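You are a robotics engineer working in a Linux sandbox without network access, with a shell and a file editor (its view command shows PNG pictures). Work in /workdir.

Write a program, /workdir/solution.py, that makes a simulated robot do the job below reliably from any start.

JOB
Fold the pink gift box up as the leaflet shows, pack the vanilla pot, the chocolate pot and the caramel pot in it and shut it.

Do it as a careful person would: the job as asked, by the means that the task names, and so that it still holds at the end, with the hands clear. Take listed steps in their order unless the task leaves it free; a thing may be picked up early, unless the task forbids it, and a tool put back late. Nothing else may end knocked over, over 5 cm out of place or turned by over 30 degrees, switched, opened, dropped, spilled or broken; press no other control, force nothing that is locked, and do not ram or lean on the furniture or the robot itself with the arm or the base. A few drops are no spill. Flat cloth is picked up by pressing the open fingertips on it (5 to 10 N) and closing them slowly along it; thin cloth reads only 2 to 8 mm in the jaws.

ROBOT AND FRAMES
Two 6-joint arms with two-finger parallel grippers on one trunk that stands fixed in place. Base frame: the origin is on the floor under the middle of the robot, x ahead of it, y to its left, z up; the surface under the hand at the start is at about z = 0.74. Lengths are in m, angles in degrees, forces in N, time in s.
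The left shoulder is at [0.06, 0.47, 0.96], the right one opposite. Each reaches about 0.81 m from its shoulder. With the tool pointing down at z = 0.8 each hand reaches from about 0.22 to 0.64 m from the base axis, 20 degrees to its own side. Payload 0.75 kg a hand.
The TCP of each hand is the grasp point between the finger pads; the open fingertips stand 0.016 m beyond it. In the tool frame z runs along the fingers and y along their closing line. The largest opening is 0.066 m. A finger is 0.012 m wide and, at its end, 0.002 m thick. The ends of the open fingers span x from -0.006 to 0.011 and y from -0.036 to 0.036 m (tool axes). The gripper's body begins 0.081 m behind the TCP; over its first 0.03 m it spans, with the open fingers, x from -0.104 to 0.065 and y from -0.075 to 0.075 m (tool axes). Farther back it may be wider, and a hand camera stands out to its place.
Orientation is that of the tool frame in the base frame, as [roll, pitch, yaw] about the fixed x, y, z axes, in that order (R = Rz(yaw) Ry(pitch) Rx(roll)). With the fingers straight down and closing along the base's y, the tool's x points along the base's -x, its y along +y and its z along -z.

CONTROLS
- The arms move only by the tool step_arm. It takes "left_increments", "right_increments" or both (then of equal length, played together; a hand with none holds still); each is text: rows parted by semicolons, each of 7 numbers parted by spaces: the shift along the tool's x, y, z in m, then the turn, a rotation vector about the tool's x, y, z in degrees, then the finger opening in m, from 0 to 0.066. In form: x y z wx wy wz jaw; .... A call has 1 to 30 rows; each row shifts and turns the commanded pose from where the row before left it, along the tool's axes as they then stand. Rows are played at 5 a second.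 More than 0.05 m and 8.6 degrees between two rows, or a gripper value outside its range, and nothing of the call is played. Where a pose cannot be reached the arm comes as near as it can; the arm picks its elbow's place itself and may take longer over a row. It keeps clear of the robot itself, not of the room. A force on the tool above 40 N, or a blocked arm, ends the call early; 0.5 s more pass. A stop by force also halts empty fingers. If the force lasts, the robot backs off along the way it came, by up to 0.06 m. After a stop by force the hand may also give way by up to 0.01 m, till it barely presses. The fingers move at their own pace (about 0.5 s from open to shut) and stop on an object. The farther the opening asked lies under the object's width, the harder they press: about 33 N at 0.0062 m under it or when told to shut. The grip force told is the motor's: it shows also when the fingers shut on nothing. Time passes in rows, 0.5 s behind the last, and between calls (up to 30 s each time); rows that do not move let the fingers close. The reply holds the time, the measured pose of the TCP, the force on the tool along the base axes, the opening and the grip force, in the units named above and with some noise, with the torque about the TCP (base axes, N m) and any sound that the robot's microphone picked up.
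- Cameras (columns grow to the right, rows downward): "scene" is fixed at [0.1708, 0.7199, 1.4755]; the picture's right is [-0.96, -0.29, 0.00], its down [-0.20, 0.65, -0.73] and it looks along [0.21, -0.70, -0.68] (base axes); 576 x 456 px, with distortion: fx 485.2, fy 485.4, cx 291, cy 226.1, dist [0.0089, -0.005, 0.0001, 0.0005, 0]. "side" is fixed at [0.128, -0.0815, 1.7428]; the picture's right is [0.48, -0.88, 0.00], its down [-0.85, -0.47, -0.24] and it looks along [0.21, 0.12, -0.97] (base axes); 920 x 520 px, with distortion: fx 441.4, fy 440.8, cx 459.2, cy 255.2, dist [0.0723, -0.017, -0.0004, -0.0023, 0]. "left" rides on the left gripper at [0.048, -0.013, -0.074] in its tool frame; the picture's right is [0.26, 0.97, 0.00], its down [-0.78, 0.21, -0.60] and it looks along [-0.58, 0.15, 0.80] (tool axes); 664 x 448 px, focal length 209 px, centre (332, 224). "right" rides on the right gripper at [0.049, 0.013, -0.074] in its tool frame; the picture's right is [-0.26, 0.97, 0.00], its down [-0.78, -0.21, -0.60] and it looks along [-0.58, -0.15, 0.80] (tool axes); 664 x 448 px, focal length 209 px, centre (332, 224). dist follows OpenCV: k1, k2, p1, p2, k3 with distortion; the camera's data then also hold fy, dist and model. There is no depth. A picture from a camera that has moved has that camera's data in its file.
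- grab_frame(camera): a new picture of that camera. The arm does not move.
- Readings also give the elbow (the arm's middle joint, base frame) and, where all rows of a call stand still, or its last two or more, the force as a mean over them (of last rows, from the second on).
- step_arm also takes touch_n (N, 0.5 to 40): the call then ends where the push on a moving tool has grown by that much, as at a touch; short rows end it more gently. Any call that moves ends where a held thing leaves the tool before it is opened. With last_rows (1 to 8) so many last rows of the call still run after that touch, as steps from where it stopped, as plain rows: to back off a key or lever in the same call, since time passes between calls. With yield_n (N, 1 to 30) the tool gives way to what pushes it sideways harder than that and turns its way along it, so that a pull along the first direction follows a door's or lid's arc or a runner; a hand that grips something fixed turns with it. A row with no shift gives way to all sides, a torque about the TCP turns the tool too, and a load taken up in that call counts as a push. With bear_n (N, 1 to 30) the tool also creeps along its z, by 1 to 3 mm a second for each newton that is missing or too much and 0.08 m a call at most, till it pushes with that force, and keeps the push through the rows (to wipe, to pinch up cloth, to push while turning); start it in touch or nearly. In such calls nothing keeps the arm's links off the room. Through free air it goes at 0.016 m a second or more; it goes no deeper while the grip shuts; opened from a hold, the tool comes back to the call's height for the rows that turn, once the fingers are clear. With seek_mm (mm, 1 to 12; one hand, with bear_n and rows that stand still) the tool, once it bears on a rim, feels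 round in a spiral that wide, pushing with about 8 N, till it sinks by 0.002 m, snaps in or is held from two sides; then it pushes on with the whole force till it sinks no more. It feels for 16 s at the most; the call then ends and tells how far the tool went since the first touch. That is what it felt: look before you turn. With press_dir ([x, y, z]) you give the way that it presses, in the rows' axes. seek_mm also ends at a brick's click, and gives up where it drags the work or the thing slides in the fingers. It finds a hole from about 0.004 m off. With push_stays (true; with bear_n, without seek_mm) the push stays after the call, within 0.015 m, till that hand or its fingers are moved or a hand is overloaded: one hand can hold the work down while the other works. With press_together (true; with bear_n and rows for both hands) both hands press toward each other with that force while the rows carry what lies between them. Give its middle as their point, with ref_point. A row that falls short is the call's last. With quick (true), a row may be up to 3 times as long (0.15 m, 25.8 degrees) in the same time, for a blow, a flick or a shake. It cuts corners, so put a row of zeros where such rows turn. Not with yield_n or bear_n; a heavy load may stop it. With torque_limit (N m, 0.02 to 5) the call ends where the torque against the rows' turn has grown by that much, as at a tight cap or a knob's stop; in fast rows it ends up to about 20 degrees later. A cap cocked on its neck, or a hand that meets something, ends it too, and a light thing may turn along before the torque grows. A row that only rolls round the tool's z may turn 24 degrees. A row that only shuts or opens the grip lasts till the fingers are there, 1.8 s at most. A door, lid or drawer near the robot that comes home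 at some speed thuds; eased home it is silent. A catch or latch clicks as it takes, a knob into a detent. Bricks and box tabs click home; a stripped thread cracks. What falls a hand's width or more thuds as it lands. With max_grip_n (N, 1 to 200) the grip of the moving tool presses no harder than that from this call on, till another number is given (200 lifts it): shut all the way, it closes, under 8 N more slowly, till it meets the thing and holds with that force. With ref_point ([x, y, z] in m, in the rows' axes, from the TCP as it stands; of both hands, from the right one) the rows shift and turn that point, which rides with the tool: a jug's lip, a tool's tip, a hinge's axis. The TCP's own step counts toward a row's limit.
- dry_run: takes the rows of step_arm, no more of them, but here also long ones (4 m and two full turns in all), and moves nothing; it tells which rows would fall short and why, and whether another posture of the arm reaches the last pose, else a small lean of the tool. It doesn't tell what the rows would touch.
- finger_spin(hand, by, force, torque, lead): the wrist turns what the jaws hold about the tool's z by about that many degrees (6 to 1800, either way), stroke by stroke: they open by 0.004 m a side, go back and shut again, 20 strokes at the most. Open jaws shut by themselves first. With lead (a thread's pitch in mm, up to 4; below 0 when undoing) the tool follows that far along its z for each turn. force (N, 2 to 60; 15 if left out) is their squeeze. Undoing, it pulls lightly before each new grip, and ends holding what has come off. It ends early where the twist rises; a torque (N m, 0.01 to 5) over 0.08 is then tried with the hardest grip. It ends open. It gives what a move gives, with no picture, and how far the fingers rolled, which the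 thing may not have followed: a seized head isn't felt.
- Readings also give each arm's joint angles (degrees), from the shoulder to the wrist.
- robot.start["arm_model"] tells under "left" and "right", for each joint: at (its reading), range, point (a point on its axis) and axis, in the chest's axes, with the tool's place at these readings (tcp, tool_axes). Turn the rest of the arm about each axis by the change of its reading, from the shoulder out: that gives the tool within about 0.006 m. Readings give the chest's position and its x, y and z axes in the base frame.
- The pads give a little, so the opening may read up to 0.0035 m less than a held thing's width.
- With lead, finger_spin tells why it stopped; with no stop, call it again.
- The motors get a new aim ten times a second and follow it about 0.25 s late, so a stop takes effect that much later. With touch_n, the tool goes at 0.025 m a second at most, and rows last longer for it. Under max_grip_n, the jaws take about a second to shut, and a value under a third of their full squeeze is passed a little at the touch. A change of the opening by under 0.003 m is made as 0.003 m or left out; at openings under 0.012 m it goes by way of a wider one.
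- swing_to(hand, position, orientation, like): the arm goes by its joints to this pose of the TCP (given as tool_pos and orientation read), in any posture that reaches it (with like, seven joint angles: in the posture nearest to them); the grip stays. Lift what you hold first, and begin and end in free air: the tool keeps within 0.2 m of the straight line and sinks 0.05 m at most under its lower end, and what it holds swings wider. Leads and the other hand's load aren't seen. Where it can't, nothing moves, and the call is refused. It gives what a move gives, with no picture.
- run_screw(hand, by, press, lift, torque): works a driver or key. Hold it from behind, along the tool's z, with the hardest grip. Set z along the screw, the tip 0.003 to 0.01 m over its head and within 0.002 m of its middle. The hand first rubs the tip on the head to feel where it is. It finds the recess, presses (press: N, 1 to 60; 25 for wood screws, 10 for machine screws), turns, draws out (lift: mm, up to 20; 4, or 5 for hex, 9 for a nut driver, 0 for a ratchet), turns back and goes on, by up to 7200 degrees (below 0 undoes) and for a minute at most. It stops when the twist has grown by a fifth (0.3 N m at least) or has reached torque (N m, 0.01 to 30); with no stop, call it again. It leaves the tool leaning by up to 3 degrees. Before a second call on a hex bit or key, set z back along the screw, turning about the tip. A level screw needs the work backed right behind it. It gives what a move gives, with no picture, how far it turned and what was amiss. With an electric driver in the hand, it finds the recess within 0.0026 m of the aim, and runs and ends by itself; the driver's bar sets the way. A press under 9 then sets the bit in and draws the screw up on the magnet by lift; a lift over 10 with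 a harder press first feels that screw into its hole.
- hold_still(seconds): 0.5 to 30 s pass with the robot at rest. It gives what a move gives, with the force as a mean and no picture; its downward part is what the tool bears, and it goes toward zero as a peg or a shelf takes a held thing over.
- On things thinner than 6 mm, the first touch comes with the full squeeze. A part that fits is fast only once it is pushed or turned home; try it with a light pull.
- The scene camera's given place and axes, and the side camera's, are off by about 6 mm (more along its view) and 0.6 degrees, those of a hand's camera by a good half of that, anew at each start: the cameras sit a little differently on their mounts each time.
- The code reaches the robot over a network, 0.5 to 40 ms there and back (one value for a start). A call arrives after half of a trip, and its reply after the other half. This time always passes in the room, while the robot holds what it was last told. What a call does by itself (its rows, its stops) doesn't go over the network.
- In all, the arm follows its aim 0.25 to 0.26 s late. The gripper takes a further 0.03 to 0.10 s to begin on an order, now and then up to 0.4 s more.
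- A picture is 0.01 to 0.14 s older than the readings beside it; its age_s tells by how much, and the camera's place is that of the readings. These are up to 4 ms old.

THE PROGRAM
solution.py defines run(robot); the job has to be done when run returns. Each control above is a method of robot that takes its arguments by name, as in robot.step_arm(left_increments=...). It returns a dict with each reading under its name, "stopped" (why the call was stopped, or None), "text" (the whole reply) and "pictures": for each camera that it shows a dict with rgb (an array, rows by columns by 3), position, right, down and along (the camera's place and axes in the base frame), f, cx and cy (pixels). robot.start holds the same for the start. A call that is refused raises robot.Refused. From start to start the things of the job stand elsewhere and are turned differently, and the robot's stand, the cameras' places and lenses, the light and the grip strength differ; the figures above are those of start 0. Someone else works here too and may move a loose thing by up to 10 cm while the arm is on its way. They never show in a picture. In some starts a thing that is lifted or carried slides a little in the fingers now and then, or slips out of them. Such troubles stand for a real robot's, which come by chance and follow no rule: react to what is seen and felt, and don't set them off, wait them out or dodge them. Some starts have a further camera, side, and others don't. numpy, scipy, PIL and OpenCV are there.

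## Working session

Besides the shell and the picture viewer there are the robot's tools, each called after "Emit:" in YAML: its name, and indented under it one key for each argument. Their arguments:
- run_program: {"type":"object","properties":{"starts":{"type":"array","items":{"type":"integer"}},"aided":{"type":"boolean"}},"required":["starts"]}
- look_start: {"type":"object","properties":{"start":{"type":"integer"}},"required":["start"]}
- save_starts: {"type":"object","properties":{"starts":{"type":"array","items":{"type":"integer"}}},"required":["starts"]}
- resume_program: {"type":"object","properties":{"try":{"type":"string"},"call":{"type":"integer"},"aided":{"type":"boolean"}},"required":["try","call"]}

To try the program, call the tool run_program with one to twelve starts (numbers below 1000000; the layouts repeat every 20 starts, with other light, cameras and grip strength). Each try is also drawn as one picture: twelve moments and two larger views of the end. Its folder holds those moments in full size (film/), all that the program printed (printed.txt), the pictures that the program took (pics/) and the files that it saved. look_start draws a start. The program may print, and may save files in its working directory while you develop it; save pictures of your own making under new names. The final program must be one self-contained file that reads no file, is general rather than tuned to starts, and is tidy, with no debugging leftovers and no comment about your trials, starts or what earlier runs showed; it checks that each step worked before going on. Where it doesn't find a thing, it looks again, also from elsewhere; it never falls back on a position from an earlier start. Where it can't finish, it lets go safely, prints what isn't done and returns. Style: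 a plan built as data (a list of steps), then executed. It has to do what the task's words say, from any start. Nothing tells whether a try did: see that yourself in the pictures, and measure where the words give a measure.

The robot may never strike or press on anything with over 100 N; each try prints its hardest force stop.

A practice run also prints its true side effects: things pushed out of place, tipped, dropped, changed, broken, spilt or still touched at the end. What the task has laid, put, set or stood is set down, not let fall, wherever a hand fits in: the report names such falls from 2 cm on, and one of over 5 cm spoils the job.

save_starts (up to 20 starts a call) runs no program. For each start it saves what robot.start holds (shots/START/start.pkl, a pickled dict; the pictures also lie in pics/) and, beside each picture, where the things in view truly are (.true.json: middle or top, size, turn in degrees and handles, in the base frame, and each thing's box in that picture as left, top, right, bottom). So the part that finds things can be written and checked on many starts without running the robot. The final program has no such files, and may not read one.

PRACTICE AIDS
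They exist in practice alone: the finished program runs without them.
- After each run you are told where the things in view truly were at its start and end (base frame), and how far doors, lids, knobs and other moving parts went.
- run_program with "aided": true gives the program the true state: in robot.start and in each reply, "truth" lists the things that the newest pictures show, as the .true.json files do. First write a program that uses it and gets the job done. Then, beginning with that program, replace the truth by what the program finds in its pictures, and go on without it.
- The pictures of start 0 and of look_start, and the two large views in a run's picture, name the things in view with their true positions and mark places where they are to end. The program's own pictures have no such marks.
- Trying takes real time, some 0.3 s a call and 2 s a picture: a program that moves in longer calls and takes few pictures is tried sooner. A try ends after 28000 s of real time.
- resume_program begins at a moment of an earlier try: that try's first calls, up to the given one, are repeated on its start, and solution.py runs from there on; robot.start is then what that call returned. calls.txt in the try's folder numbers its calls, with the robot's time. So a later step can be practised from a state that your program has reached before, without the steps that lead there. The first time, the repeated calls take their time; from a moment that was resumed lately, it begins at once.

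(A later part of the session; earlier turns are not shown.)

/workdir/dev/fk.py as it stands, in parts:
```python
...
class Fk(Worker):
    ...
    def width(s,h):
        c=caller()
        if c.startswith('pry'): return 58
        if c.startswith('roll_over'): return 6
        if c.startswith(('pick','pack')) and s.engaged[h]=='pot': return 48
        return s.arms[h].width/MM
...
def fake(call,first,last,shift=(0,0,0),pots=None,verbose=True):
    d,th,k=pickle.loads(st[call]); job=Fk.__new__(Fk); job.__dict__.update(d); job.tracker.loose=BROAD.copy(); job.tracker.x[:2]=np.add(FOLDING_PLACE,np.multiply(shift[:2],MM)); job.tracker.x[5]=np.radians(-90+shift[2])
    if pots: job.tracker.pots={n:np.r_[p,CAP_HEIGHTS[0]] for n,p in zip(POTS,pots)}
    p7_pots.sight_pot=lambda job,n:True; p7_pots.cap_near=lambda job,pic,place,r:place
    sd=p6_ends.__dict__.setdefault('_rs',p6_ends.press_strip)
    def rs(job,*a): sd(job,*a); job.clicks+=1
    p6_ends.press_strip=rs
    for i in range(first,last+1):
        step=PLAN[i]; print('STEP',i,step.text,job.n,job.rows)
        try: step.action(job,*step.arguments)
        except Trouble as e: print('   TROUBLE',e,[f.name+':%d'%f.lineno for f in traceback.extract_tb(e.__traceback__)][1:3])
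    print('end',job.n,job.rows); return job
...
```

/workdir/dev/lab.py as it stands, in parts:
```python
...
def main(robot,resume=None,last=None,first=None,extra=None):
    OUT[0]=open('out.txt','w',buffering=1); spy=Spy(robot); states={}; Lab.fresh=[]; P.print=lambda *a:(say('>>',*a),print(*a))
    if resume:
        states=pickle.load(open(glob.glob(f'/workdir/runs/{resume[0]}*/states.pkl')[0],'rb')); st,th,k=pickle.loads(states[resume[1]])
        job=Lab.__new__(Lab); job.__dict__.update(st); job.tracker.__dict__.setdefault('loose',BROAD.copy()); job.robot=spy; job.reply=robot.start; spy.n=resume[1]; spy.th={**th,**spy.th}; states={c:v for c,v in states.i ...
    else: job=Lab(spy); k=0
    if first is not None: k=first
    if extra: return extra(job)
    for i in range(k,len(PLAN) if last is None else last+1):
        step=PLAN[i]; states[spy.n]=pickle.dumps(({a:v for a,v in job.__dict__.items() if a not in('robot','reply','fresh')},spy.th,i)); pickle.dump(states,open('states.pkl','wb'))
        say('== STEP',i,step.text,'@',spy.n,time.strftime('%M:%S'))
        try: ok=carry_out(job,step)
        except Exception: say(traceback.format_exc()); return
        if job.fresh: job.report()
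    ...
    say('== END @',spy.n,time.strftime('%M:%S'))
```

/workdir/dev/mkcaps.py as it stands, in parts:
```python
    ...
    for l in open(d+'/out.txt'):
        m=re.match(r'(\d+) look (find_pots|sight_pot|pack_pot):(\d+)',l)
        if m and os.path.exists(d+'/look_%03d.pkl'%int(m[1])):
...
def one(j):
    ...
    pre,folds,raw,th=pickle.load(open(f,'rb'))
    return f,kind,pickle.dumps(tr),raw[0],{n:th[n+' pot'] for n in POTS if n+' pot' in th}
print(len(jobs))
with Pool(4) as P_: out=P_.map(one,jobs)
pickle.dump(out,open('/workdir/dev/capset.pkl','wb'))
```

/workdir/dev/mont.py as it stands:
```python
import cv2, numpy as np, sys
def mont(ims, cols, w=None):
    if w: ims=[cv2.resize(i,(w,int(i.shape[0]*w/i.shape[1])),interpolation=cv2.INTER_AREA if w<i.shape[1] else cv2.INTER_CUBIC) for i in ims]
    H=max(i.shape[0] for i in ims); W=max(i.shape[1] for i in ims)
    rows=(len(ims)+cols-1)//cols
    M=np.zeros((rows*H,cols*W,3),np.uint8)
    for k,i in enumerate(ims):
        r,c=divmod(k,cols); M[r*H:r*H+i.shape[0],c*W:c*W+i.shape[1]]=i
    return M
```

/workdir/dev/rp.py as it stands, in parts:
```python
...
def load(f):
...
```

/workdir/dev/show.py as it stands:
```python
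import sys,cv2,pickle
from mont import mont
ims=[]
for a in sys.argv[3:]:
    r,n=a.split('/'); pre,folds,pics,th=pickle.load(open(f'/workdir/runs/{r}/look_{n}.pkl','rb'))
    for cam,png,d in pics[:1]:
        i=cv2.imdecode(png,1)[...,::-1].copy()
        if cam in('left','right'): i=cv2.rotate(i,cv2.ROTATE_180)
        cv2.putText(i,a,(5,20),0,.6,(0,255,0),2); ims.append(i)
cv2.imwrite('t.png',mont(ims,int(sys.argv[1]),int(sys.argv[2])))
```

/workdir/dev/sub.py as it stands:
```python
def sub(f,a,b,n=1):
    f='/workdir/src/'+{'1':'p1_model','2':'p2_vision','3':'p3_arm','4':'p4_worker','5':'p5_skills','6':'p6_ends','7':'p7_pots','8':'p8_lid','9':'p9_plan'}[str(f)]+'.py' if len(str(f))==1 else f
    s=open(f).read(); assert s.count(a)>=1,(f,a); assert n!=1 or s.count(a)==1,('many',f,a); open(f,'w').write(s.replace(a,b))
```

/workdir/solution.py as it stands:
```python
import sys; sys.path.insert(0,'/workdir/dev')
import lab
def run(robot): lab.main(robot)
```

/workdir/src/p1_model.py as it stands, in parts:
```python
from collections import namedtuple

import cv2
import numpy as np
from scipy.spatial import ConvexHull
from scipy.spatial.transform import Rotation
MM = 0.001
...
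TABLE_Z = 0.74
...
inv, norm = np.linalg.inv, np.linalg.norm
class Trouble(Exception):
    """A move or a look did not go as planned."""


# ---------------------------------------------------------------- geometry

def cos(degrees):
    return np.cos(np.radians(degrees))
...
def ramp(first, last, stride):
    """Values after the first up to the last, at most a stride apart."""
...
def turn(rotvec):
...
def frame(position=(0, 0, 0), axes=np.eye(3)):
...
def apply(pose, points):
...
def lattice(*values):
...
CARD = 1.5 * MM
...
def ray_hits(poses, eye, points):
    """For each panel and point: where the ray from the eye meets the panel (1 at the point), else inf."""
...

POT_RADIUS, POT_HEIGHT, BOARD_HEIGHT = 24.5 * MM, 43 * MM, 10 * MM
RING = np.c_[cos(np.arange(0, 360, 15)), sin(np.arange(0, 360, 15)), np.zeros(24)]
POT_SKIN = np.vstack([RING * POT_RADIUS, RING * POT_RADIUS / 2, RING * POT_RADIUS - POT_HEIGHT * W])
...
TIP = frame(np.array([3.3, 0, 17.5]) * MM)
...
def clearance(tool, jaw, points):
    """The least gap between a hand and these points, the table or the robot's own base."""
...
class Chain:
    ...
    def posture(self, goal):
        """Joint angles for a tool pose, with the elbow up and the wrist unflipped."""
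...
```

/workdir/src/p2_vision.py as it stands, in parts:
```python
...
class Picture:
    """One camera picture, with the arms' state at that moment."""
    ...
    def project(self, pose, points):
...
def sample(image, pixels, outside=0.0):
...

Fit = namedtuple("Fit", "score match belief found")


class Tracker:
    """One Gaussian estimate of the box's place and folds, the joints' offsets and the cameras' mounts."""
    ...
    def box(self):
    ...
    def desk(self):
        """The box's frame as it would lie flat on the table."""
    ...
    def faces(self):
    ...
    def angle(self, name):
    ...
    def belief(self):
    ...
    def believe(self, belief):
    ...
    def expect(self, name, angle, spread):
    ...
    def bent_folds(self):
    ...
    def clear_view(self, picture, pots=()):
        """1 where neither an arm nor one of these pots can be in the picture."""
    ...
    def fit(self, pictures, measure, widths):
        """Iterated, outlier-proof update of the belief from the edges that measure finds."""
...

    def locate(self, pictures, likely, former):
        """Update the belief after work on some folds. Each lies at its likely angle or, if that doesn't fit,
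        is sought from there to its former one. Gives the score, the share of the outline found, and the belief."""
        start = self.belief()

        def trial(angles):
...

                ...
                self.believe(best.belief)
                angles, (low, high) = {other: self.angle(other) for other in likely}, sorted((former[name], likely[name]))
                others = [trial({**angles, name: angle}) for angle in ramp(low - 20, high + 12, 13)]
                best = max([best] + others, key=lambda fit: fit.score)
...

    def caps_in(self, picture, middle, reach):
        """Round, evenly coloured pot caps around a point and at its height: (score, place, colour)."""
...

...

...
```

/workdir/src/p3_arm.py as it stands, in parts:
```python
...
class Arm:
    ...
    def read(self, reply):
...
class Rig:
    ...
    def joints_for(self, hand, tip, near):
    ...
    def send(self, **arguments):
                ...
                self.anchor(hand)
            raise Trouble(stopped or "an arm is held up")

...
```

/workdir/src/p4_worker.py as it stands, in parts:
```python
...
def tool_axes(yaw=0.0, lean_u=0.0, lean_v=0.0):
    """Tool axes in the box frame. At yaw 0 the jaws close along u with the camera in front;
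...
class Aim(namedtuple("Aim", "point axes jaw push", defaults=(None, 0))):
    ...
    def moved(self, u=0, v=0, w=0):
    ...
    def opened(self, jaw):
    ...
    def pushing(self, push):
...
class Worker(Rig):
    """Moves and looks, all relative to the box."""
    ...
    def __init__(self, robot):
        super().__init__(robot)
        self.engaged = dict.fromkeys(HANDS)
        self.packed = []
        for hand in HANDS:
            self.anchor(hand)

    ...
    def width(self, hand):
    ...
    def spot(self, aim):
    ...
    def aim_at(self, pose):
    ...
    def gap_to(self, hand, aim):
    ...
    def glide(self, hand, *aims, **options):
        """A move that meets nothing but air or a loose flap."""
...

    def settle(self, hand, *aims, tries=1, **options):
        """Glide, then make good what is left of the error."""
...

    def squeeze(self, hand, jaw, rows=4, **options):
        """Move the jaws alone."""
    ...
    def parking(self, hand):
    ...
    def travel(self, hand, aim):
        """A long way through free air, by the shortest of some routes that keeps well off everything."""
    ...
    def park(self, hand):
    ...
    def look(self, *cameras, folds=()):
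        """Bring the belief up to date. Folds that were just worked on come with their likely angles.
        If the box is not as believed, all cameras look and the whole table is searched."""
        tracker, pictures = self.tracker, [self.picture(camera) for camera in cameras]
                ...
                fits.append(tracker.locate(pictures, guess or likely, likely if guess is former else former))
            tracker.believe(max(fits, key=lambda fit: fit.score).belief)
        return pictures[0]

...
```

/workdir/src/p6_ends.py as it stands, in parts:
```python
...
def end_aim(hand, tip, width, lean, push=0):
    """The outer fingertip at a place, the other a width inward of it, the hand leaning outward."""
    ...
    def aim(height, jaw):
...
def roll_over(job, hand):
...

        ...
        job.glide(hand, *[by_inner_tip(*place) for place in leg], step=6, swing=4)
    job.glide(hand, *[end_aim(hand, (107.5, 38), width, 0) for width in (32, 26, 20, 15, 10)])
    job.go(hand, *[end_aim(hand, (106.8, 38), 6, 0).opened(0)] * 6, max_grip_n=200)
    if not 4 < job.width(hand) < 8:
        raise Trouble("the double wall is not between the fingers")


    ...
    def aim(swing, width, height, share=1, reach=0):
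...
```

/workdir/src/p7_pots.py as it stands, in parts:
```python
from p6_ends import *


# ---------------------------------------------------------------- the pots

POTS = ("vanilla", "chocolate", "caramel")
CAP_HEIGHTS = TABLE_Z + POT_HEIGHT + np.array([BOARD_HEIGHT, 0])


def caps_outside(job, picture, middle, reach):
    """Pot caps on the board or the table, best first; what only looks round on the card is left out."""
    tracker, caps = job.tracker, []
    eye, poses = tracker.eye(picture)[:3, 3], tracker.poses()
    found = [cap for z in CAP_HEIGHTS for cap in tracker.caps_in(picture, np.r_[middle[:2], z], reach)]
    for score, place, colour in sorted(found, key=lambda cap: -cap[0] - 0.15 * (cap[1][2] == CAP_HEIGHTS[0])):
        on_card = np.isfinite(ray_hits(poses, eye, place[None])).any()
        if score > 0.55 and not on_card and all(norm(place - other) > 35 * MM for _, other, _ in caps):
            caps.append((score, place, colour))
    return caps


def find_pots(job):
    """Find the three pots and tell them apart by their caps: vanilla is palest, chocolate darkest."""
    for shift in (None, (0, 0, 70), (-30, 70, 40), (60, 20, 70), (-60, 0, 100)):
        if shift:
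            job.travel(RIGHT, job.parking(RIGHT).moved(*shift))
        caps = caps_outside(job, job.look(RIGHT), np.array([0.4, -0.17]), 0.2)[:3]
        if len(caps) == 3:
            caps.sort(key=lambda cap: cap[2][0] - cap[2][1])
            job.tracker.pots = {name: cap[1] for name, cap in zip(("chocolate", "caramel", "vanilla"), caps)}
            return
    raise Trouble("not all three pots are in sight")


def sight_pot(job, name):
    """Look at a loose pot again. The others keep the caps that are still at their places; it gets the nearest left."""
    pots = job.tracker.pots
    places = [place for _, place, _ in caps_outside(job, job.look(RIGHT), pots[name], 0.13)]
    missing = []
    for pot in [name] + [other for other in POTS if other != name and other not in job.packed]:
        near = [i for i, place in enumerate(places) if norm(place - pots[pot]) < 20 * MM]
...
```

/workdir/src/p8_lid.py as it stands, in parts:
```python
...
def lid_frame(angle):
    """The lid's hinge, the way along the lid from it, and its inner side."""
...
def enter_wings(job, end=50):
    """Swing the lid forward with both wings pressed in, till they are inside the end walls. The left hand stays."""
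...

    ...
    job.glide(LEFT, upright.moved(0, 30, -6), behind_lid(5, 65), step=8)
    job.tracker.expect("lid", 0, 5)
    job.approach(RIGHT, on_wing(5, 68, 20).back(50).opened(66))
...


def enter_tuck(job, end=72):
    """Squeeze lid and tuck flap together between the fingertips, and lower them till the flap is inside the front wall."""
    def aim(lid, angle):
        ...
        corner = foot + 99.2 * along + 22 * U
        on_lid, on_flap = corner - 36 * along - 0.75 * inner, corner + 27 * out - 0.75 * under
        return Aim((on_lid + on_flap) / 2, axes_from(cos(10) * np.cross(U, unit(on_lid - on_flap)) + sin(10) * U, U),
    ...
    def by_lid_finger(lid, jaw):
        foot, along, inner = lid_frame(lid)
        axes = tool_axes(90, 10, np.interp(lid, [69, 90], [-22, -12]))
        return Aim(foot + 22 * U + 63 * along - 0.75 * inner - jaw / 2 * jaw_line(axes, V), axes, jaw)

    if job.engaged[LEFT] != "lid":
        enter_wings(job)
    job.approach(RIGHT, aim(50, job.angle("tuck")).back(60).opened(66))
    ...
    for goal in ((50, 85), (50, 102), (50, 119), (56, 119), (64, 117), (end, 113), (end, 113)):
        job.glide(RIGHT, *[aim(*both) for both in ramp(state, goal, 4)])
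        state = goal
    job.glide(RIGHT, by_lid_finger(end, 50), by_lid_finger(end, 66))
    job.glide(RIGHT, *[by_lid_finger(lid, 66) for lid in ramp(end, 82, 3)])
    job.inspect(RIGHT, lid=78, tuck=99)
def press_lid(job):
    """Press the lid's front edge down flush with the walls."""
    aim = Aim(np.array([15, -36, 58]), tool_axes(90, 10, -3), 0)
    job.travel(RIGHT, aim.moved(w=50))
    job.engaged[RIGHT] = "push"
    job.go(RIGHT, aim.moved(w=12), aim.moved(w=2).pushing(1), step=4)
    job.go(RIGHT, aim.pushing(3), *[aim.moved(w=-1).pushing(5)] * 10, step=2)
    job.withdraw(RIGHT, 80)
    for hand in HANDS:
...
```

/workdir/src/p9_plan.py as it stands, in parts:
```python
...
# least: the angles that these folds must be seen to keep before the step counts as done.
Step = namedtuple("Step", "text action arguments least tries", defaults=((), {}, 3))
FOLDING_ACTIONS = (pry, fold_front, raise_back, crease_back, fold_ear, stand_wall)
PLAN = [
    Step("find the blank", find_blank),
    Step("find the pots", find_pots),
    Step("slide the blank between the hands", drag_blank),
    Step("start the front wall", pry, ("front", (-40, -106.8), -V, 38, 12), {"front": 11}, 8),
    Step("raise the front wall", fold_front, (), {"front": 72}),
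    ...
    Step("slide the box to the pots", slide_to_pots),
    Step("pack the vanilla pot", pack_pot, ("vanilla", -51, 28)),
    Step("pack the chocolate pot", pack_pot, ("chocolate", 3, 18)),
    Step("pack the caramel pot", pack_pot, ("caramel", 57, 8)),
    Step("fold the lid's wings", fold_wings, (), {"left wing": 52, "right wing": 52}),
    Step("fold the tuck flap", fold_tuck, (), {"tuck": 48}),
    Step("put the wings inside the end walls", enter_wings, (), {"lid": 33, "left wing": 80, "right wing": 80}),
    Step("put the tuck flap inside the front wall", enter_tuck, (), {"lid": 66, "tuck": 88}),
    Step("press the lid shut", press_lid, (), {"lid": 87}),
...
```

```bash
cd /workdir/dev; cat > ed1.py <<'E'
from sub import sub
sub(1,'''    """A move or a look did not go as planned."""
''','''    """A move or a look did not go as planned."""


class Slip(Trouble):
    """What was between the fingers has left them."""
''')
sub(1,"from collections import namedtuple\n","from collections import namedtuple\nfrom contextlib import suppress\n")
sub(3,'''            raise Trouble(stopped or "an arm is held up")''','''            raise (Slip if "left the tool" in str(stopped) else Trouble)(stopped or "an arm is held up")''')
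s=open('/workdir/src/p2_vision.py').read(); i=s.index('    def caps_in(')
s=s[:i]+'''    def caps_in(self, picture, middle, reach, least):
        """Pot caps around a point and at its height: round edges with a smooth inside."""
        steps = np.arange(-reach - 0.03, reach + 0.03, MM)
        points = middle + lattice(steps, steps, [0]).reshape(len(steps), len(steps), 3)
        pixel, depth = picture.project(self.eye(picture), points)
        colour = cv2.GaussianBlur(sample(picture.colour, pixel), (0, 0), 0.8)
        clear = sample(self.clear_view(picture), pixel) * (depth > 0.02)
        down, right = np.gradient(colour, axis=(0, 1))
        power = (down ** 2 + right ** 2).sum(2)
        edge = ((down + 1j * right) ** 2).sum(2) / (power + 0.015 ** 2) * clear
        offset = np.arange(-28, 29)[:, None] + 1j * np.arange(-28, 29)
        ring, disc = np.exp(-(np.abs(offset) - CAP_RADIUS / MM) ** 2), np.abs(offset) < 20

        def gather(image, kernel):
            return fftconvolve(image, kernel / np.abs(kernel).sum(), "same").real

        rim = gather(edge, ring * np.exp(-2j * np.angle(offset))) / np.maximum(gather(clear, ring), 0.75)
        score = (rim - gather(np.where(clear > 0.5, power / (power + 0.06 ** 2), 0.3), disc)) * clear
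        peaks = (score > least) & (score == cv2.dilate(score, np.ones((25, 25))))
        peaks &= np.abs(points - middle).max(2) <= reach
        own = cv2.blur(colour, (15, 15))
        return [Cap(score[i, j], points[i, j], own[i, j]) for i, j in np.argwhere(peaks)]
'''
open('/workdir/src/p2_vision.py','w').write(s)
sub(2,'''Fit = namedtuple("Fit", "score match belief found")
''','''Fit = namedtuple("Fit", "score match belief found")
Cap = namedtuple("Cap", "score place colour")
''')
sub(1,"from scipy.spatial import ConvexHull","from scipy.signal import fftconvolve\nfrom scipy.spatial import ConvexHull")
sub(1,"POT_RADIUS, POT_HEIGHT, BOARD_HEIGHT = 24.5 * MM, 43 * MM, 10 * MM","POT_RADIUS, CAP_RADIUS, POT_HEIGHT, BOARD_HEIGHT = 24.5 * MM, 23.5 * MM, 43 * MM, 10 * MM")
sub(2,'''    def locate(self, pictures, likely, former):
        """Update the belief after work on some folds. Each lies at its likely angle or, if that doesn't fit,
        is sought from there to its former one. Gives the score, the share of the outline found, and the belief."""''','''    def locate(self, pictures, likely, former):
        """Update the belief after work on some folds. Each lies at its likely angle or, if that doesn't fit,
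        is sought from there to its former ones. Gives the score, the share of the outline found, and the belief."""''')
sub(2,'''                angles, (low, high) = {other: self.angle(other) for other in likely}, sorted((former[name], likely[name]))
                others = [trial({**angles, name: angle}) for angle in ramp(low - 20, high + 12, 13)]''','''                angles, span = {other: self.angle(other) for other in likely}, np.r_[former[name], likely[name]]
                others = [trial({**angles, name: angle}) for angle in ramp(span.min() - 20, span.max() + 12, 13)]''')
sub(4,'''            tracker.believe(max(fits, key=lambda fit: fit.score).belief)
''','''            best = max(fits, key=lambda fit: fit.score)
            tracker.believe(best.belief)
            if best.match < self.LEAST_MATCH - 0.1:
                loose = {name: self.angle(name) for name in (*tracker.bent_folds(), *likely)}
                tracker.locate(pictures, loose, dict.fromkeys(loose, (-20, 80)))
''')
sub(4,'''If the box is not as believed, all cameras look and the whole table is searched."""''','''If the box is not as believed, all cameras look and the whole table is searched, then each fold's range."""''')
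sub(4,'''    def settle(self,''','''    def feel_way(self, hand, *aims, within=8.5, **options):
        """Glide, and make sure that nothing has held the hand up."""
        self.glide(hand, *aims, **options)
        if self.gap_to(hand, aims[-1]) > within:
            raise Trouble(f"something is in the {hand} hand's way")

    def settle(self,''')
sub(6,'''    job.glide(hand, *[end_aim(hand, (107.5, 38), width, 0) for width in (32, 26, 20, 15, 10)])
    job.go(hand, *[end_aim(hand, (106.8, 38), 6, 0).opened(0)] * 6, max_grip_n=200)
    if not''','''    for way in ([end_aim(hand, (107.5, 38), width, 0) for width in (32, 26, 20, 15, 10)],
                [end_aim(hand, (106.8, 38), 6, 0).opened(0)] * 6):
        with suppress(Slip):    # the inner wall may give way under the finger
            job.go(hand, *way, max_grip_n=200)
    if job.width(hand) > 6:
        job.squeeze(hand, 0)
    if not''')
# lid
sub(8,'''    job.tracker.expect("lid", 0, 5)''','''    job.tracker.expect("lid", max(job.angle("lid"), 0), 5)''')
sub(8,'''corner + 27 * out - 0.75 * under''','''corner + np.interp(lid, [56, 72], [27, 22]) * out - 0.75 * under''')
sub(8,'''        axes = tool_axes(90, 10, np.interp(lid, [69, 90], [-22, -12]))''','''        axes = tool_axes(90, 10, np.interp(jaw, [46, 66], [-14, -7]))''')
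sub(8,'''    if job.engaged[LEFT] != "lid":
        enter_wings(job)''','''    if job.engaged[LEFT] != "lid" and job.angle("lid") < 40:
        enter_wings(job)''')
sub(8,'''        job.glide(RIGHT, *[aim(*both) for both in ramp(state, goal, 4)])
        state = goal
    job.glide(RIGHT, by_lid_finger(end, 50), by_lid_finger(end, 66))
    job.glide(RIGHT, *[by_lid_finger(lid, 66) for lid in ramp(end, 82, 3)])''','''        job.feel_way(RIGHT, *[aim(*both) for both in ramp(state, goal, 4)])
        state = goal
    job.feel_way(RIGHT, by_lid_finger(end, 46), by_lid_finger(end, 56), by_lid_finger(end, 66))
    job.glide(RIGHT, *[by_lid_finger(lid, 66) for lid in ramp(end, 82, 3)])''')
sub(8,'''    aim = Aim(np.array([15, -36, 58]), tool_axes(90, 10, -3), 0)
    job.travel(RIGHT, aim.moved(w=50))
    job.engaged[RIGHT] = "push"
    job.go(RIGHT, aim.moved(w=12), aim.moved(w=2).pushing(1), step=4)
    job.go(RIGHT, aim.pushing(3), *[aim.moved(w=-1).pushing(5)] * 10, step=2)
''','''    def aim(lid):
        foot, along, inner = lid_frame(lid)
        return Aim(foot + 15 * U + 87 * along - 1.5 * inner, tool_axes(90, 10, -3), 0)

    if job.angle("lid") < 61:
        enter_tuck(job)
    start = min(job.angle("lid") - 6, 80)
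    job.travel(RIGHT, aim(start).moved(w=35))
    job.engaged[RIGHT] = "push"
    job.feel_way(RIGHT, *[aim(lid) for lid in (start, *ramp(start, 86, 2))], step=6)
    job.go(RIGHT, aim(88.5).pushing(1), aim(90).pushing(3), *[aim(90.6).pushing(5)] * 10, step=2)
''')
sub(9,'{"lid": 66, "tuck": 88}','{"lid": 61, "tuck": 88}')
sub(9,'defaults=((), {}, 3)','defaults=((), {}, 4)')
sub(9,'''    Step("pack the vanilla pot", pack_pot, ("vanilla", -51, 28)),
    Step("pack the chocolate pot", pack_pot, ("chocolate", 3, 18)),
    Step("pack the caramel pot", pack_pot, ("caramel", 57, 8)),
''','''    *[Step(f"pack the {name} pot", pack_pot, (name,)) for name in BERTHS],
''')
sub(4,"        self.packed = []\n","")
open('/workdir/src/p7_pots.py','w').write('''from p6_ends import *


# ---------------------------------------------------------------- the pots

# Each pot's place along the box (mm), and how far the hand leans to reach it.
BERTHS = {"vanilla": (-59, 28), "chocolate": (0, 18), "caramel": (59, 8)}
ON_BOARD, ON_FLOOR = TABLE_Z + POT_HEIGHT + np.array([BOARD_HEIGHT, CARD])


def box_point(job, place):
    return job.aim_at(frame(place)).point


def in_box(job, place):
    return (np.abs(box_point(job, place)[:2]) < (105, 51)).all()


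def caps_around(job, picture, middle, reach):
    """Pot caps on the board, on the table or in the box, best first."""
    tracker, caps = job.tracker, []
    eye, poses = tracker.eye(picture)[:3, 3], tracker.poses()
    found = [cap for z in (ON_BOARD, ON_FLOOR) for cap in tracker.caps_in(picture, np.r_[middle[:2], z], reach, 0.55)]
    for cap in sorted(found, key=lambda cap: -cap.score - 0.15 * (cap.place[2] == ON_BOARD)):
        hidden = ray_hits(poses, eye, cap.place[None]).min() < 1
        afloat = cap.place[2] == ON_BOARD and in_box(job, cap.place)
        if not (hidden or afloat) and all(norm(cap.place - other.place) > 35 * MM for other in caps):
            caps.append(cap)
    return caps


def find_pots(job):
    """Find the three pots and tell them apart by their caps: vanilla is palest, chocolate darkest."""
    for shift in (None, (0, 0, 70), (-30, 70, 40), (60, 20, 70), (-60, 0, 100)):
        if shift:
            job.travel(RIGHT, job.parking(RIGHT).moved(*shift))
        caps = caps_around(job, job.look(RIGHT), np.array([0.4, -0.17]), 0.2)[:3]
        if len(caps) == 3:
            caps.sort(key=lambda cap: cap.colour[0] - cap.colour[1])
            job.tracker.pots = {name: cap.place for name, cap in zip(("chocolate", "caramel", "vanilla"), caps)}
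            return
    raise Trouble("not all three pots are in sight")


def sight_pots(job, name, reach=0.13):
    """Look around a pot. Each keeps a cap that is still at its place, and this one gets the nearest left.
    Gives the pots that were seen."""
    pots, seen = job.tracker.pots, set()
    places = [cap.place for cap in caps_around(job, job.look(RIGHT), pots[name], reach)]
    for within, names in ((20 * MM, BERTHS), (2 * reach, [name]), (120 * MM, BERTHS)):
        for pot in names:
            gaps = [norm(place - pots[pot]) for place in places]
            if pot not in seen and min(gaps, default=np.inf) < within:
                pots[pot] = places.pop(int(np.argmin(gaps)))
                seen.add(pot)
    return seen


def pot_aim(cap, axes):
    return Aim(cap - 9 * W + 8 * axes[:, 2], axes)


def best_grasp(job, name):
    """The grasp, turned about the pot's axis, that the arm reaches and that leaves most room for the fingers."""
    tracker, chain = job.tracker, job.chains[RIGHT]
    cap, axes = box_point(job, tracker.pots[name]), tool_axes(90, BERTHS[name][1])
    points = np.vstack([tracker.faces()] + [place + POT_SKIN for pot, place in tracker.pots.items() if pot != name])

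    def cost(spin):
        tool = job.spot(pot_aim(cap, turn(np.radians(spin) * W) @ axes)).pose @ inv(TIP)
        hover = frame(45 * MM * W) @ tool
        joints, miss = job.joints_for(RIGHT, hover @ TIP, chain.posture(hover))
        room = min(clearance(pose, 66 * MM, points) for pose in (tool, hover)) / MM
        return abs(spin) / 20 - min(room, 12) + 5 * miss / MM + max(20 - np.degrees(joints[4]), 0) / 2

    return pot_aim(cap, turn(np.radians(min(range(-90, 91, 15), key=cost)) * W) @ axes)


def pick_pot(job, name):
    """Hover over the pot till two looks agree on its place, then grip it."""
    pots, height = job.tracker.pots, 70
    for _ in range(8):
        job.travel(RIGHT, best_grasp(job, name).moved(w=height).opened(66))
        before = pots[name]
        if name not in sight_pots(job, name, 0.06 + height * MM):
            height = min(height + 50, 170)
        elif height == 40 and norm((pots[name] - before)[:2]) < 3 * MM:
            break
        else:
            height = 40
    else:
        raise Trouble(f"the {name} pot is not in sight")
    grasp = pot_aim(box_point(job, pots[name]), job.here(RIGHT).axes)
    job.engaged[RIGHT] = "pot"
    job.glide(RIGHT, grasp.moved(w=25))
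    job.settle(RIGHT, grasp, step=10)
    if job.gap_to(RIGHT, grasp) > 4:
        raise Trouble(f"the fingers don't get down beside the {name} pot")
    job.go(RIGHT, *[grasp.opened(jaw) for jaw in (58, 30, 30, 30, 30, 30)], max_grip_n=25)
    if not 44 < job.width(RIGHT) < 52:
        raise Trouble(f"the {name} pot is not between the fingers")
    return grasp


def carry_pot(job, name, grasp):
    """Carry a gripped pot in over the right end wall and lower it till it stands on the floor."""
    tracker, (u, lean) = job.tracker, BERTHS[name]
    cap = np.array([u, 1, (CARD + POT_HEIGHT) / MM])
    down = pot_aim(cap, tool_axes(90, lean))
    lifted, above = grasp.moved(w=down.point[2] + 70 - grasp.point[2]), down.moved(w=70)
    job.go(RIGHT, grasp.moved(w=8), lifted, step=12)
    if not in_box(job, tracker.pots[name]):
        job.glide(RIGHT, above.moved(u=max(lifted.point[0], 190) - u))
    job.glide(RIGHT, above)
    tracker.pots[name] = held = apply(tracker.desk(), (job.here(RIGHT).point + cap - down.point) * MM)
    picture = job.look(RIGHT)
    if job.width(RIGHT) < 44:
        raise Slip(f"the {name} pot has left the fingers")
    found = [(found.score, slid) for slid in range(0, 16, 3)
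             for found in tracker.caps_in(picture, held - slid * MM * W, 4 * MM, 0.4)]
    down = down.moved(w=max(max(found, default=(0, 0))[1] - 2, 0))
    for shift in (0, 7, -7, 0):
        job.settle(RIGHT, down.moved(u=shift, w=52))
        job.glide(RIGHT, down.moved(u=shift, w=32), step=8)
        if job.here(RIGHT).point[2] < down.point[2] + 38 and job.gap_to(RIGHT, down.moved(u=shift, w=32)) < 8:
            break
    job.glide(RIGHT, down.moved(u=shift, w=10))
    job.go(RIGHT, down.moved(u=shift), down.moved(u=shift, w=-2).pushing(3), step=3)
    return apply(tracker.desk(), (cap + shift * U) * MM)


def move_pot(job, name):
    """Take a pot from wherever it stands to its place in the box."""
    grasp = pick_pot(job, name)
    try:
        job.tracker.pots[name] = carry_pot(job, name, grasp)
    except Slip:
        job.tracker.pots[name] = np.r_[job.tip(RIGHT)[:2, 3], ON_BOARD]
        raise
    here = job.here(RIGHT)
    job.go(RIGHT, *[here.opened(56)] * 4)
    job.go(RIGHT, here.moved(w=30), here.moved(w=85), step=12)
    job.engaged[RIGHT] = None
    if name not in sight_pots(job, name) or not in_box(job, job.tracker.pots[name]):
        raise Trouble(f"the {name} pot is not seen standing in the box")


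def pack_pot(job, name):
    """Pack a pot. All packed ones have to stand in their places, out of the way of the next and of the lid's flaps."""
    job.park(LEFT)
    for pot in list(BERTHS)[:list(BERTHS).index(name) + 1][::-1] * 2:
        u, v, _ = box_point(job, job.tracker.pots[pot])
        if abs(u - BERTHS[pot][0]) > 10 or not -11 < v < 25:
            move_pot(job, pot)
''')
E
python3 ed1.py; sed -i 's/for n in POTS/for n in BERTHS/' caps*.py mkcaps.py
cat > caps5.py <<'E'
from rp import *
from multiprocessing import Pool
S=pickle.load(open('/workdir/dev/capset.pkl','rb'))
def pic(raw):
    cam,png,d=raw; t=d['told']
    return Picture(cam,dict(rgb=cv2.imdecode(png,1),right=t[:3,0],down=t[:3,1],along=t[:3,2],position=t[:3,3],f=d['focal'][0],fy=d['focal'][1],cx=d['centre'][0]+.5,cy=d['centre'][1]+.5,dist=d['lens']),d['joints'],d['jaws'])
def one(k):
    f,kind,trb,raw,th=S[k]; job=Worker.__new__(Worker); tr=job.tracker=pickle.loads(trb); p=pic(raw)
    tops={n:np.array(t['centre'])+(0,0,.0215) for n,t in th.items()}
    name=f[14:].replace('look_','').replace('.pkl','')
    held=[n for n in tops if tops[n][2]>.81]
    if held:
        n=held[0]; tip=(tr.tool(RIGHT,p.joints[RIGHT])@TIP); h=tip[:3,3]+.009*W-.008*tip[:3,2]
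        found=[(round(c.score,2),slid) for slid in range(0,16,3) for c in tr.caps_in(p,h-slid*MM*W,4*MM,.4)]
        return name+' held '+n[:3]+' true slid %.1f '%((h-tops[n])[2]/MM)+str(found)
    mid=np.array([.4,-.17]) if kind=='find_pots' else tr.tool(RIGHT,p.joints[RIGHT])[:3,3]
    caps=caps_around(job,p,mid,.2 if kind=='find_pots' else .15); txt=[]
    for c in caps:
        n=min(tops,key=lambda n:norm(tops[n]-c.place)); e=(c.place-tops[n])/MM
        txt.append('%s %.2f%s'%(n[:3],c.score,'' if norm(e)<9 and abs(e[2])<4 else ' ERR%s'%e.round()))
    return name+' '+kind[:4]+' '+' '.join(txt)
with Pool(2) as P_:
    for l in P_.map(one,range(len(S))): print(l)
E
time python3 caps5.py > caps5.txt; grep ERR caps5.txt; grep held caps5.txt | head -20; grep pack caps5.txt; grep find caps5.txt | awk 'NF!=8'
```

```text
091_start7/006 find van 0.95 cho 0.84 ERR[8. 6. 1.] car 0.82 ERR[10.  6.  1.]
094_start16/006 find van 0.97 car 0.88 ERR[-11.   3.   1.] cho 0.84 ERR[-10.   2.   1.]
094_start16/341 sigh van 0.93 cho 0.83 ERR[-9. -5.  1.]
094_start16/343 sigh van 0.85 ERR[-8. -4.  1.] cho 0.78 ERR[-10.  -4.   1.]
094_start16/359 sigh cho 0.89 ERR[-8. -4.  1.] car 0.77 ERR[-9. -3.  1.]
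094_start16/361 sigh cho 0.84 ERR[-9. -4.  1.] car 0.73 ERR[-10.  -3.   1.]
094_start16/377 sigh car 0.94 ERR[-8. -4.  1.]
094_start16/383 sigh car 0.88 ERR[-8. -4.  1.]
094_start19/301 sigh van 0.90 cho 0.82 ERR[-9. -3.  1.]
094_start19/318 sigh cho 0.87 car 0.79 ERR[-9. -2.  1.]
094_start9/006 find van 0.96 cho 0.91 car 0.86 van 0.56 ERR[-50. 151.   1.]
094_start10/322 held van true slid -0.7 [(np.float64(0.54), 0)]
094_start10/340 held cho true slid -0.1 [(np.float64(0.57), 0)]
094_start10/358 held car true slid -0.8 [(np.float64(0.53), 0)]
094_start11/405 held van true slid -1.2 [(np.float64(0.51), 0)]
094_start11/422 held cho true slid -0.2 [(np.float64(0.63), 0)]
094_start11/442 held car true slid 0.8 [(np.float64(0.61), 0), (np.float64(0.64), 3), (np.float64(0.58), 6)]
094_start12/389 held van true slid -0.4 [(np.float64(0.69), 0)]
094_start12/406 held cho true slid -1.4 []
094_start12/423 held car true slid -0.6 [(np.float64(0.67), 0)]
094_start13/307 held van true slid -0.6 [(np.float64(0.66), 0)]
094_start13/325 held cho true slid 2.8 [(np.float64(0.45), 0), (np.float64(0.64), 3)]
094_start13/343 held car true slid 0.9 [(np.float64(0.54), 0), (np.float64(0.62), 3)]
094_start14/320 held van true slid -1.0 [(np.float64(0.55), 0)]
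094_start14/340 held cho true slid 0.1 [(np.float64(0.53), 0)]
094_start14/373 held car true slid -2.1 [(np.float64(0.59), 0)]
094_start15/325 held van true slid -2.0 [(np.float64(0.55), 0)]
094_start15/343 held cho true slid -2.2 []
094_start15/361 held car true slid -1.1 [(np.float64(0.51), 0)]
094_start16/350 held van true slid 0.7 [(np.float64(0.49), 0)]
094_start16/368 held cho true slid 0.7 [(np.float64(0.61), 0)]
094_start10/329 pack van 0.92
094_start10/347 pack van 0.97 cho 0.75
094_start10/365 pack van 0.96 car 0.92 cho 0.75
094_start11/412 pack van 0.95
094_start11/429 pack van 0.97 cho 0.74
094_start11/449 pack van 0.97 car 0.93 cho 0.76
094_start12/396 pack van 0.95
094_start12/413 pack van 0.98 cho 0.79
094_start12/430 pack van 0.96 car 0.94 cho 0.78
094_start13/314 pack van 0.96
094_start13/332 pack van 0.95 cho 0.78
094_start13/350 pack van 0.94 car 0.94 cho 0.74
094_start14/327 pack van 0.93
094_start14/347 pack van 0.97 cho 0.75
094_start14/380 pack van 0.97 car 0.92 cho 0.73
094_start15/332 pack van 0.93
094_start15/350 pack van 0.95
094_start15/368 pack van 0.94 car 0.84
094_start16/357 pack van 0.93
094_start16/375 pack van 0.96 cho 0.73
094_start16/397 pack van 0.96 car 0.91 cho 0.73
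094_start17/352 pack van 0.96
094_start17/370 pack van 0.98 cho 0.77
094_start17/388 pack van 0.96 car 0.94 cho 0.77
094_start18/350 pack van 0.95
094_start18/368 pack van 0.97 cho 0.74
094_start18/388 pack van 0.97 car 0.94 cho 0.76
094_start19/316 pack van 0.94
094_start19/333 pack van 0.97 cho 0.76
094_start8/334 pack van 0.96
094_start8/352 pack van 0.97 cho 0.76
094_start8/370 pack van 0.97 car 0.94 cho 0.77
094_start9/335 pack van 0.95
094_start9/359 pack van 0.97 cho 0.77
094_start9/377 pack van 0.97 car 0.94 cho 0.78
091_start7/006 find van 0.95 cho 0.84 ERR[8. 6. 1.] car 0.82 ERR[10.  6.  1.]
094_start16/006 find van 0.97 car 0.88 ERR[-11.   3.   1.] cho 0.84 ERR[-10.   2.   1.]
094_start17/006 find van 0.94 cho 0.92
094_start9/006 find van 0.96 cho 0.91 car 0.86 van 0.56 ERR[-50. 151.   1.]
real	0m28.456s
user	0m49.097s
sys	0m4.245s
```

```bash
cd /workdir/dev; python3 show.py 2 664 094_start15/350 094_start15/368 094_start9/377 094_start17/006
```

```text
(no output)
```

View /workdir/dev/t.png

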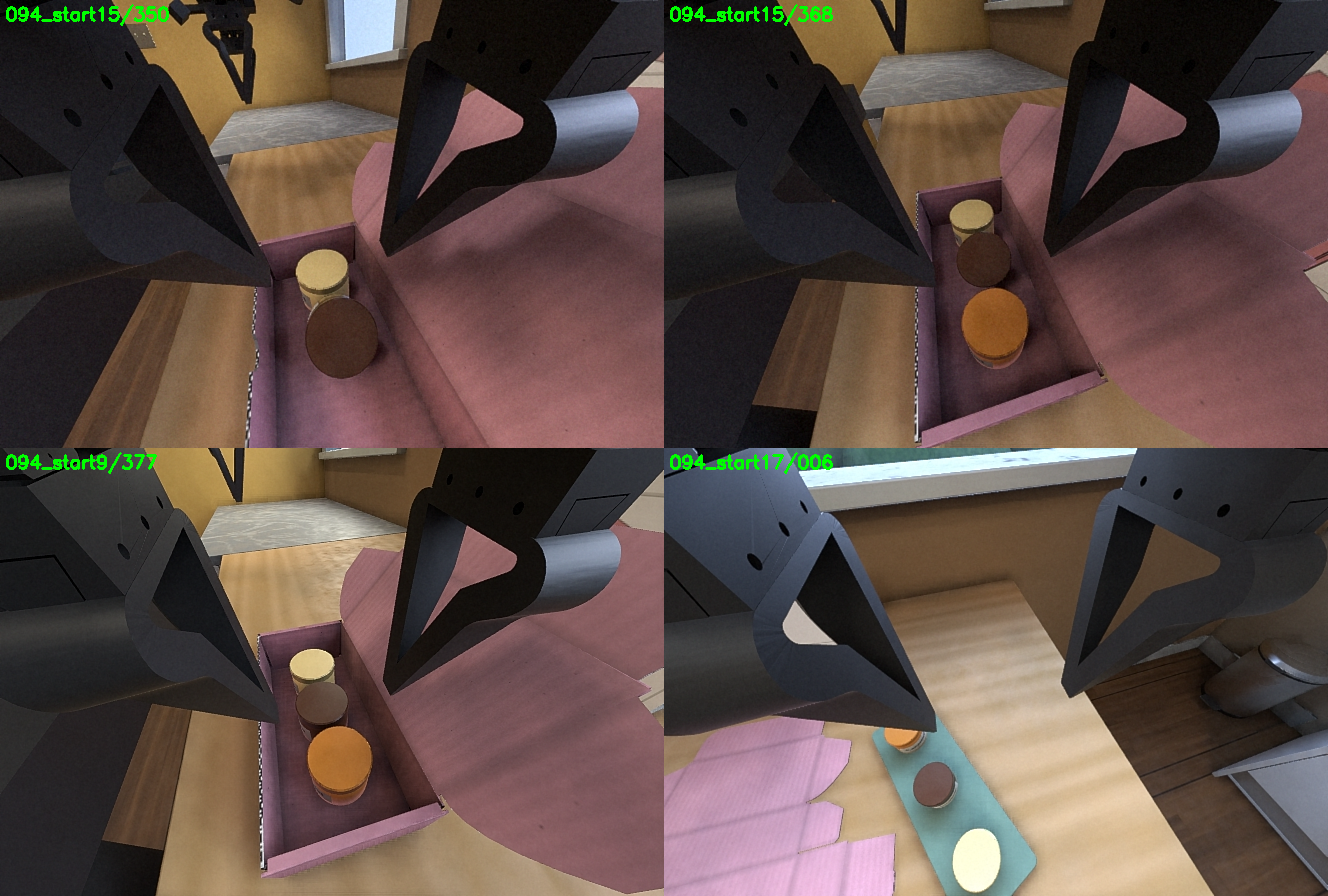

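```bash
cd /workdir/dev; cat > ed2.py <<'E'
from sub import sub
s=open('/workdir/src/p7_pots.py').read(); i=s.index('def pick_pot(')
s=s[:i]+'''def hover_over(job, name):
    """Hover over a pot till two looks agree on its place; look from higher up if it isn't there."""
    pots, height = job.tracker.pots, 70
    for _ in range(8):
        job.travel(RIGHT, best_grasp(job, name).moved(w=height).opened(66))
        before = pots[name]
        if name not in sight_pots(job, name, 0.06 + height * MM):
            height = min(height + 50, 170)
        elif height == 40 and norm((pots[name] - before)[:2]) < 3 * MM:
            return
        else:
            height = 40
    raise Trouble(f"the {name} pot is not in sight")


def grip_pot(job, name):
    grasp = pot_aim(box_point(job, job.tracker.pots[name]), job.here(RIGHT).axes)
    job.engaged[RIGHT] = "pot"
    job.glide(RIGHT, grasp.moved(w=25))
    job.settle(RIGHT, grasp, step=10)
    if job.gap_to(RIGHT, grasp) > 4:
        raise Trouble(f"the fingers don't get down beside the {name} pot")
    job.go(RIGHT, *[grasp.opened(jaw) for jaw in (58, 30, 30, 30, 30, 30)], max_grip_n=25)
    if not 44 < job.width(RIGHT) < 52:
        raise Trouble(f"the {name} pot is not between the fingers")
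    return grasp


def carry_pot(job, name, way, cap):
    """Take a gripped pot along a way, see how far it has slid in the fingers, and lower it till it stands."""
    tracker, down = job.tracker, pot_aim(cap, way[-1].axes)
    job.go(RIGHT, job.here(RIGHT).moved(w=8), way[0], step=12)
    job.glide(RIGHT, *way[1:])
    tracker.pots[name] = held = apply(tracker.desk(), (job.here(RIGHT).point + cap - down.point) * MM)
    picture = job.look(RIGHT)
    if job.width(RIGHT) < 44:
        raise Slip(f"the {name} pot has left the fingers")
    found = [(seen.score, slid) for slid in range(0, 16, 3)
             for seen in tracker.caps_in(picture, held - slid * MM * W, 4 * MM, 0.4)]
    down = down.moved(w=max(max(found, default=(0, 0))[1] - 2, 0))
    job.settle(RIGHT, down.moved(w=52))
    job.feel_way(RIGHT, down.moved(w=32), step=8)
    job.glide(RIGHT, down.moved(w=10))
    job.go(RIGHT, down, down.moved(w=-2).pushing(3), step=3)
    tracker.pots[name] = apply(tracker.desk(), cap * MM)
    here = job.here(RIGHT)
    job.go(RIGHT, *[here.opened(56)] * 4)
    job.go(RIGHT, here.moved(w=30), here.moved(w=85), step=12)
    job.engaged[RIGHT] = None


def move_pot(job, name):
    """Take a pot in over the right end wall to its place, clear of its neighbour; put it back if that fails."""
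    pots, (u, lean) = job.tracker.pots, BERTHS[name]
    neighbours = [box_point(job, pots[pot])[0] for pot in job.packed if BERTHS[pot][0] < u]
    cap = np.array([min(max([u] + [other + 58 for other in neighbours]), u + 8), 1, (CARD + POT_HEIGHT) / MM])
    origin, above = box_point(job, pots[name]), pot_aim(cap, tool_axes(90, lean)).moved(w=70)
    entry = [] if in_box(job, pots[name]) else [above.moved(u=max(origin[0], 190) - cap[0])]
    grasp = grip_pot(job, name)
    way = [grasp.moved(w=above.point[2] - grasp.point[2]), *entry, above]
    try:
        carry_pot(job, name, way, cap)
    except Trouble:
        if job.width(RIGHT) < 44:
            pots[name] = np.r_[job.tip(RIGHT)[:2, 3], ON_BOARD]
        elif job.width(RIGHT) < 52:
            here = job.here(RIGHT)
            carry_pot(job, name, [here.moved(w=above.point[2] - here.point[2]), *entry, way[0]], origin)
        raise


def in_berth(job, name):
    u, v, _ = box_point(job, job.tracker.pots[name])
    return abs(u - BERTHS[name][0]) < 12 and -11 < v < 27


def pack_pot(job, name):
    """Pack a pot. It and those before it must be seen standing in their places, out of the way of the lid's flaps."""
    wanted = list(BERTHS)[:list(BERTHS).index(name) + 1]
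    job.park(LEFT)
    for pot in wanted:
        if pot not in job.packed:
            hover_over(job, pot)
            if not in_berth(job, pot):
                move_pot(job, pot)
            seen = sight_pots(job, pot)
            job.packed = {other for other in job.packed | {pot} & seen if in_berth(job, other)}
    if len(job.packed) < len(wanted):
        raise Trouble("a pot is not seen standing in its place")
'''
open('/workdir/src/p7_pots.py','w').write(s)
sub(4,"        self.engaged = dict.fromkeys(HANDS)\n","        self.engaged, self.packed = dict.fromkeys(HANDS), set()\n")
sub(7,"job.packed | {pot} & seen if","job.packed | ({pot} & seen) if")
sub('/workdir/dev/lab.py',"job.robot=spy;","job.packed=set(job.packed); job.robot=spy;")
sub('/workdir/dev/fk.py',"p7_pots.sight_pot=lambda job,n:True; p7_pots.cap_near=lambda job,pic,place,r:place","job.packed=set(); p7_pots.sight_pots=lambda job,n,r=0:set(BERTHS); Tracker.caps_in=lambda *a:[]")
sub('/workdir/dev/fk.py',"('pick','pack')","('grip','carry','move')")
E
python3 ed2.py; cat > build.py <<'E'
"""concatenate the parts into one file"""
import glob,re,sys
HEAD='''"""Fold a mailer box from its flat blank, pack three pots in it and shut it, with two arms.

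The blank is modelled as hinged panels. Every look fits that model, together with the errors of
the arms and cameras, to the card's edges, and all moves are given in the box's own frame. Card
springs back, so each crease is folded well past its place. The job is the list PLAN at the end;
each step is checked by eye, ear or grip, and is tried again if it has not worked.
"""
'''
parts=[re.sub(r'^from p\d_\w+ import \*\n+','',open(f).read()) for f in sorted(glob.glob('/workdir/src/p?_*.py'))]
open(sys.argv[1] if len(sys.argv)>1 else '/workdir/solution.py','w').write(HEAD+'\n\n'.join(parts))
E
python3 build.py /workdir/dev/built.py; python3 -c "import built; print(len(built.PLAN))"; python3 -m pyflakes built.py; python3 fk.py 2 27 2>&1 | sed -n '/STEP 19/,$p'
```

```text
28
STEP 19 slide the box to the pots 284 1881
STEP 20 pack the vanilla pot 284 1881
   hover_over:83 8 r gap=1
STEP 21 pack the chocolate pot 300 1993
STEP 22 pack the caramel pot 314 2060
STEP 23 fold the lid's wings 328 2128
STEP 24 fold the tuck flap 346 2235
STEP 25 put the wings inside the end walls 358 2321
STEP 26 put the tuck flap inside the front wall 372 2390
   enter_tuck:123 6 l gap=2
   enter_tuck:130 6 r gap=-7
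STEP 27 press the lid shut 390 2467
   press_lid:146 6 r gap=-3
end 399 2521
python3.13: No module named pyflakes
```

```bash
cd /workdir; cp solution.py dev/stub.py; python3 dev/build.py; wc solution.py
```

```text
 1895 11209 91470 solution.py
```

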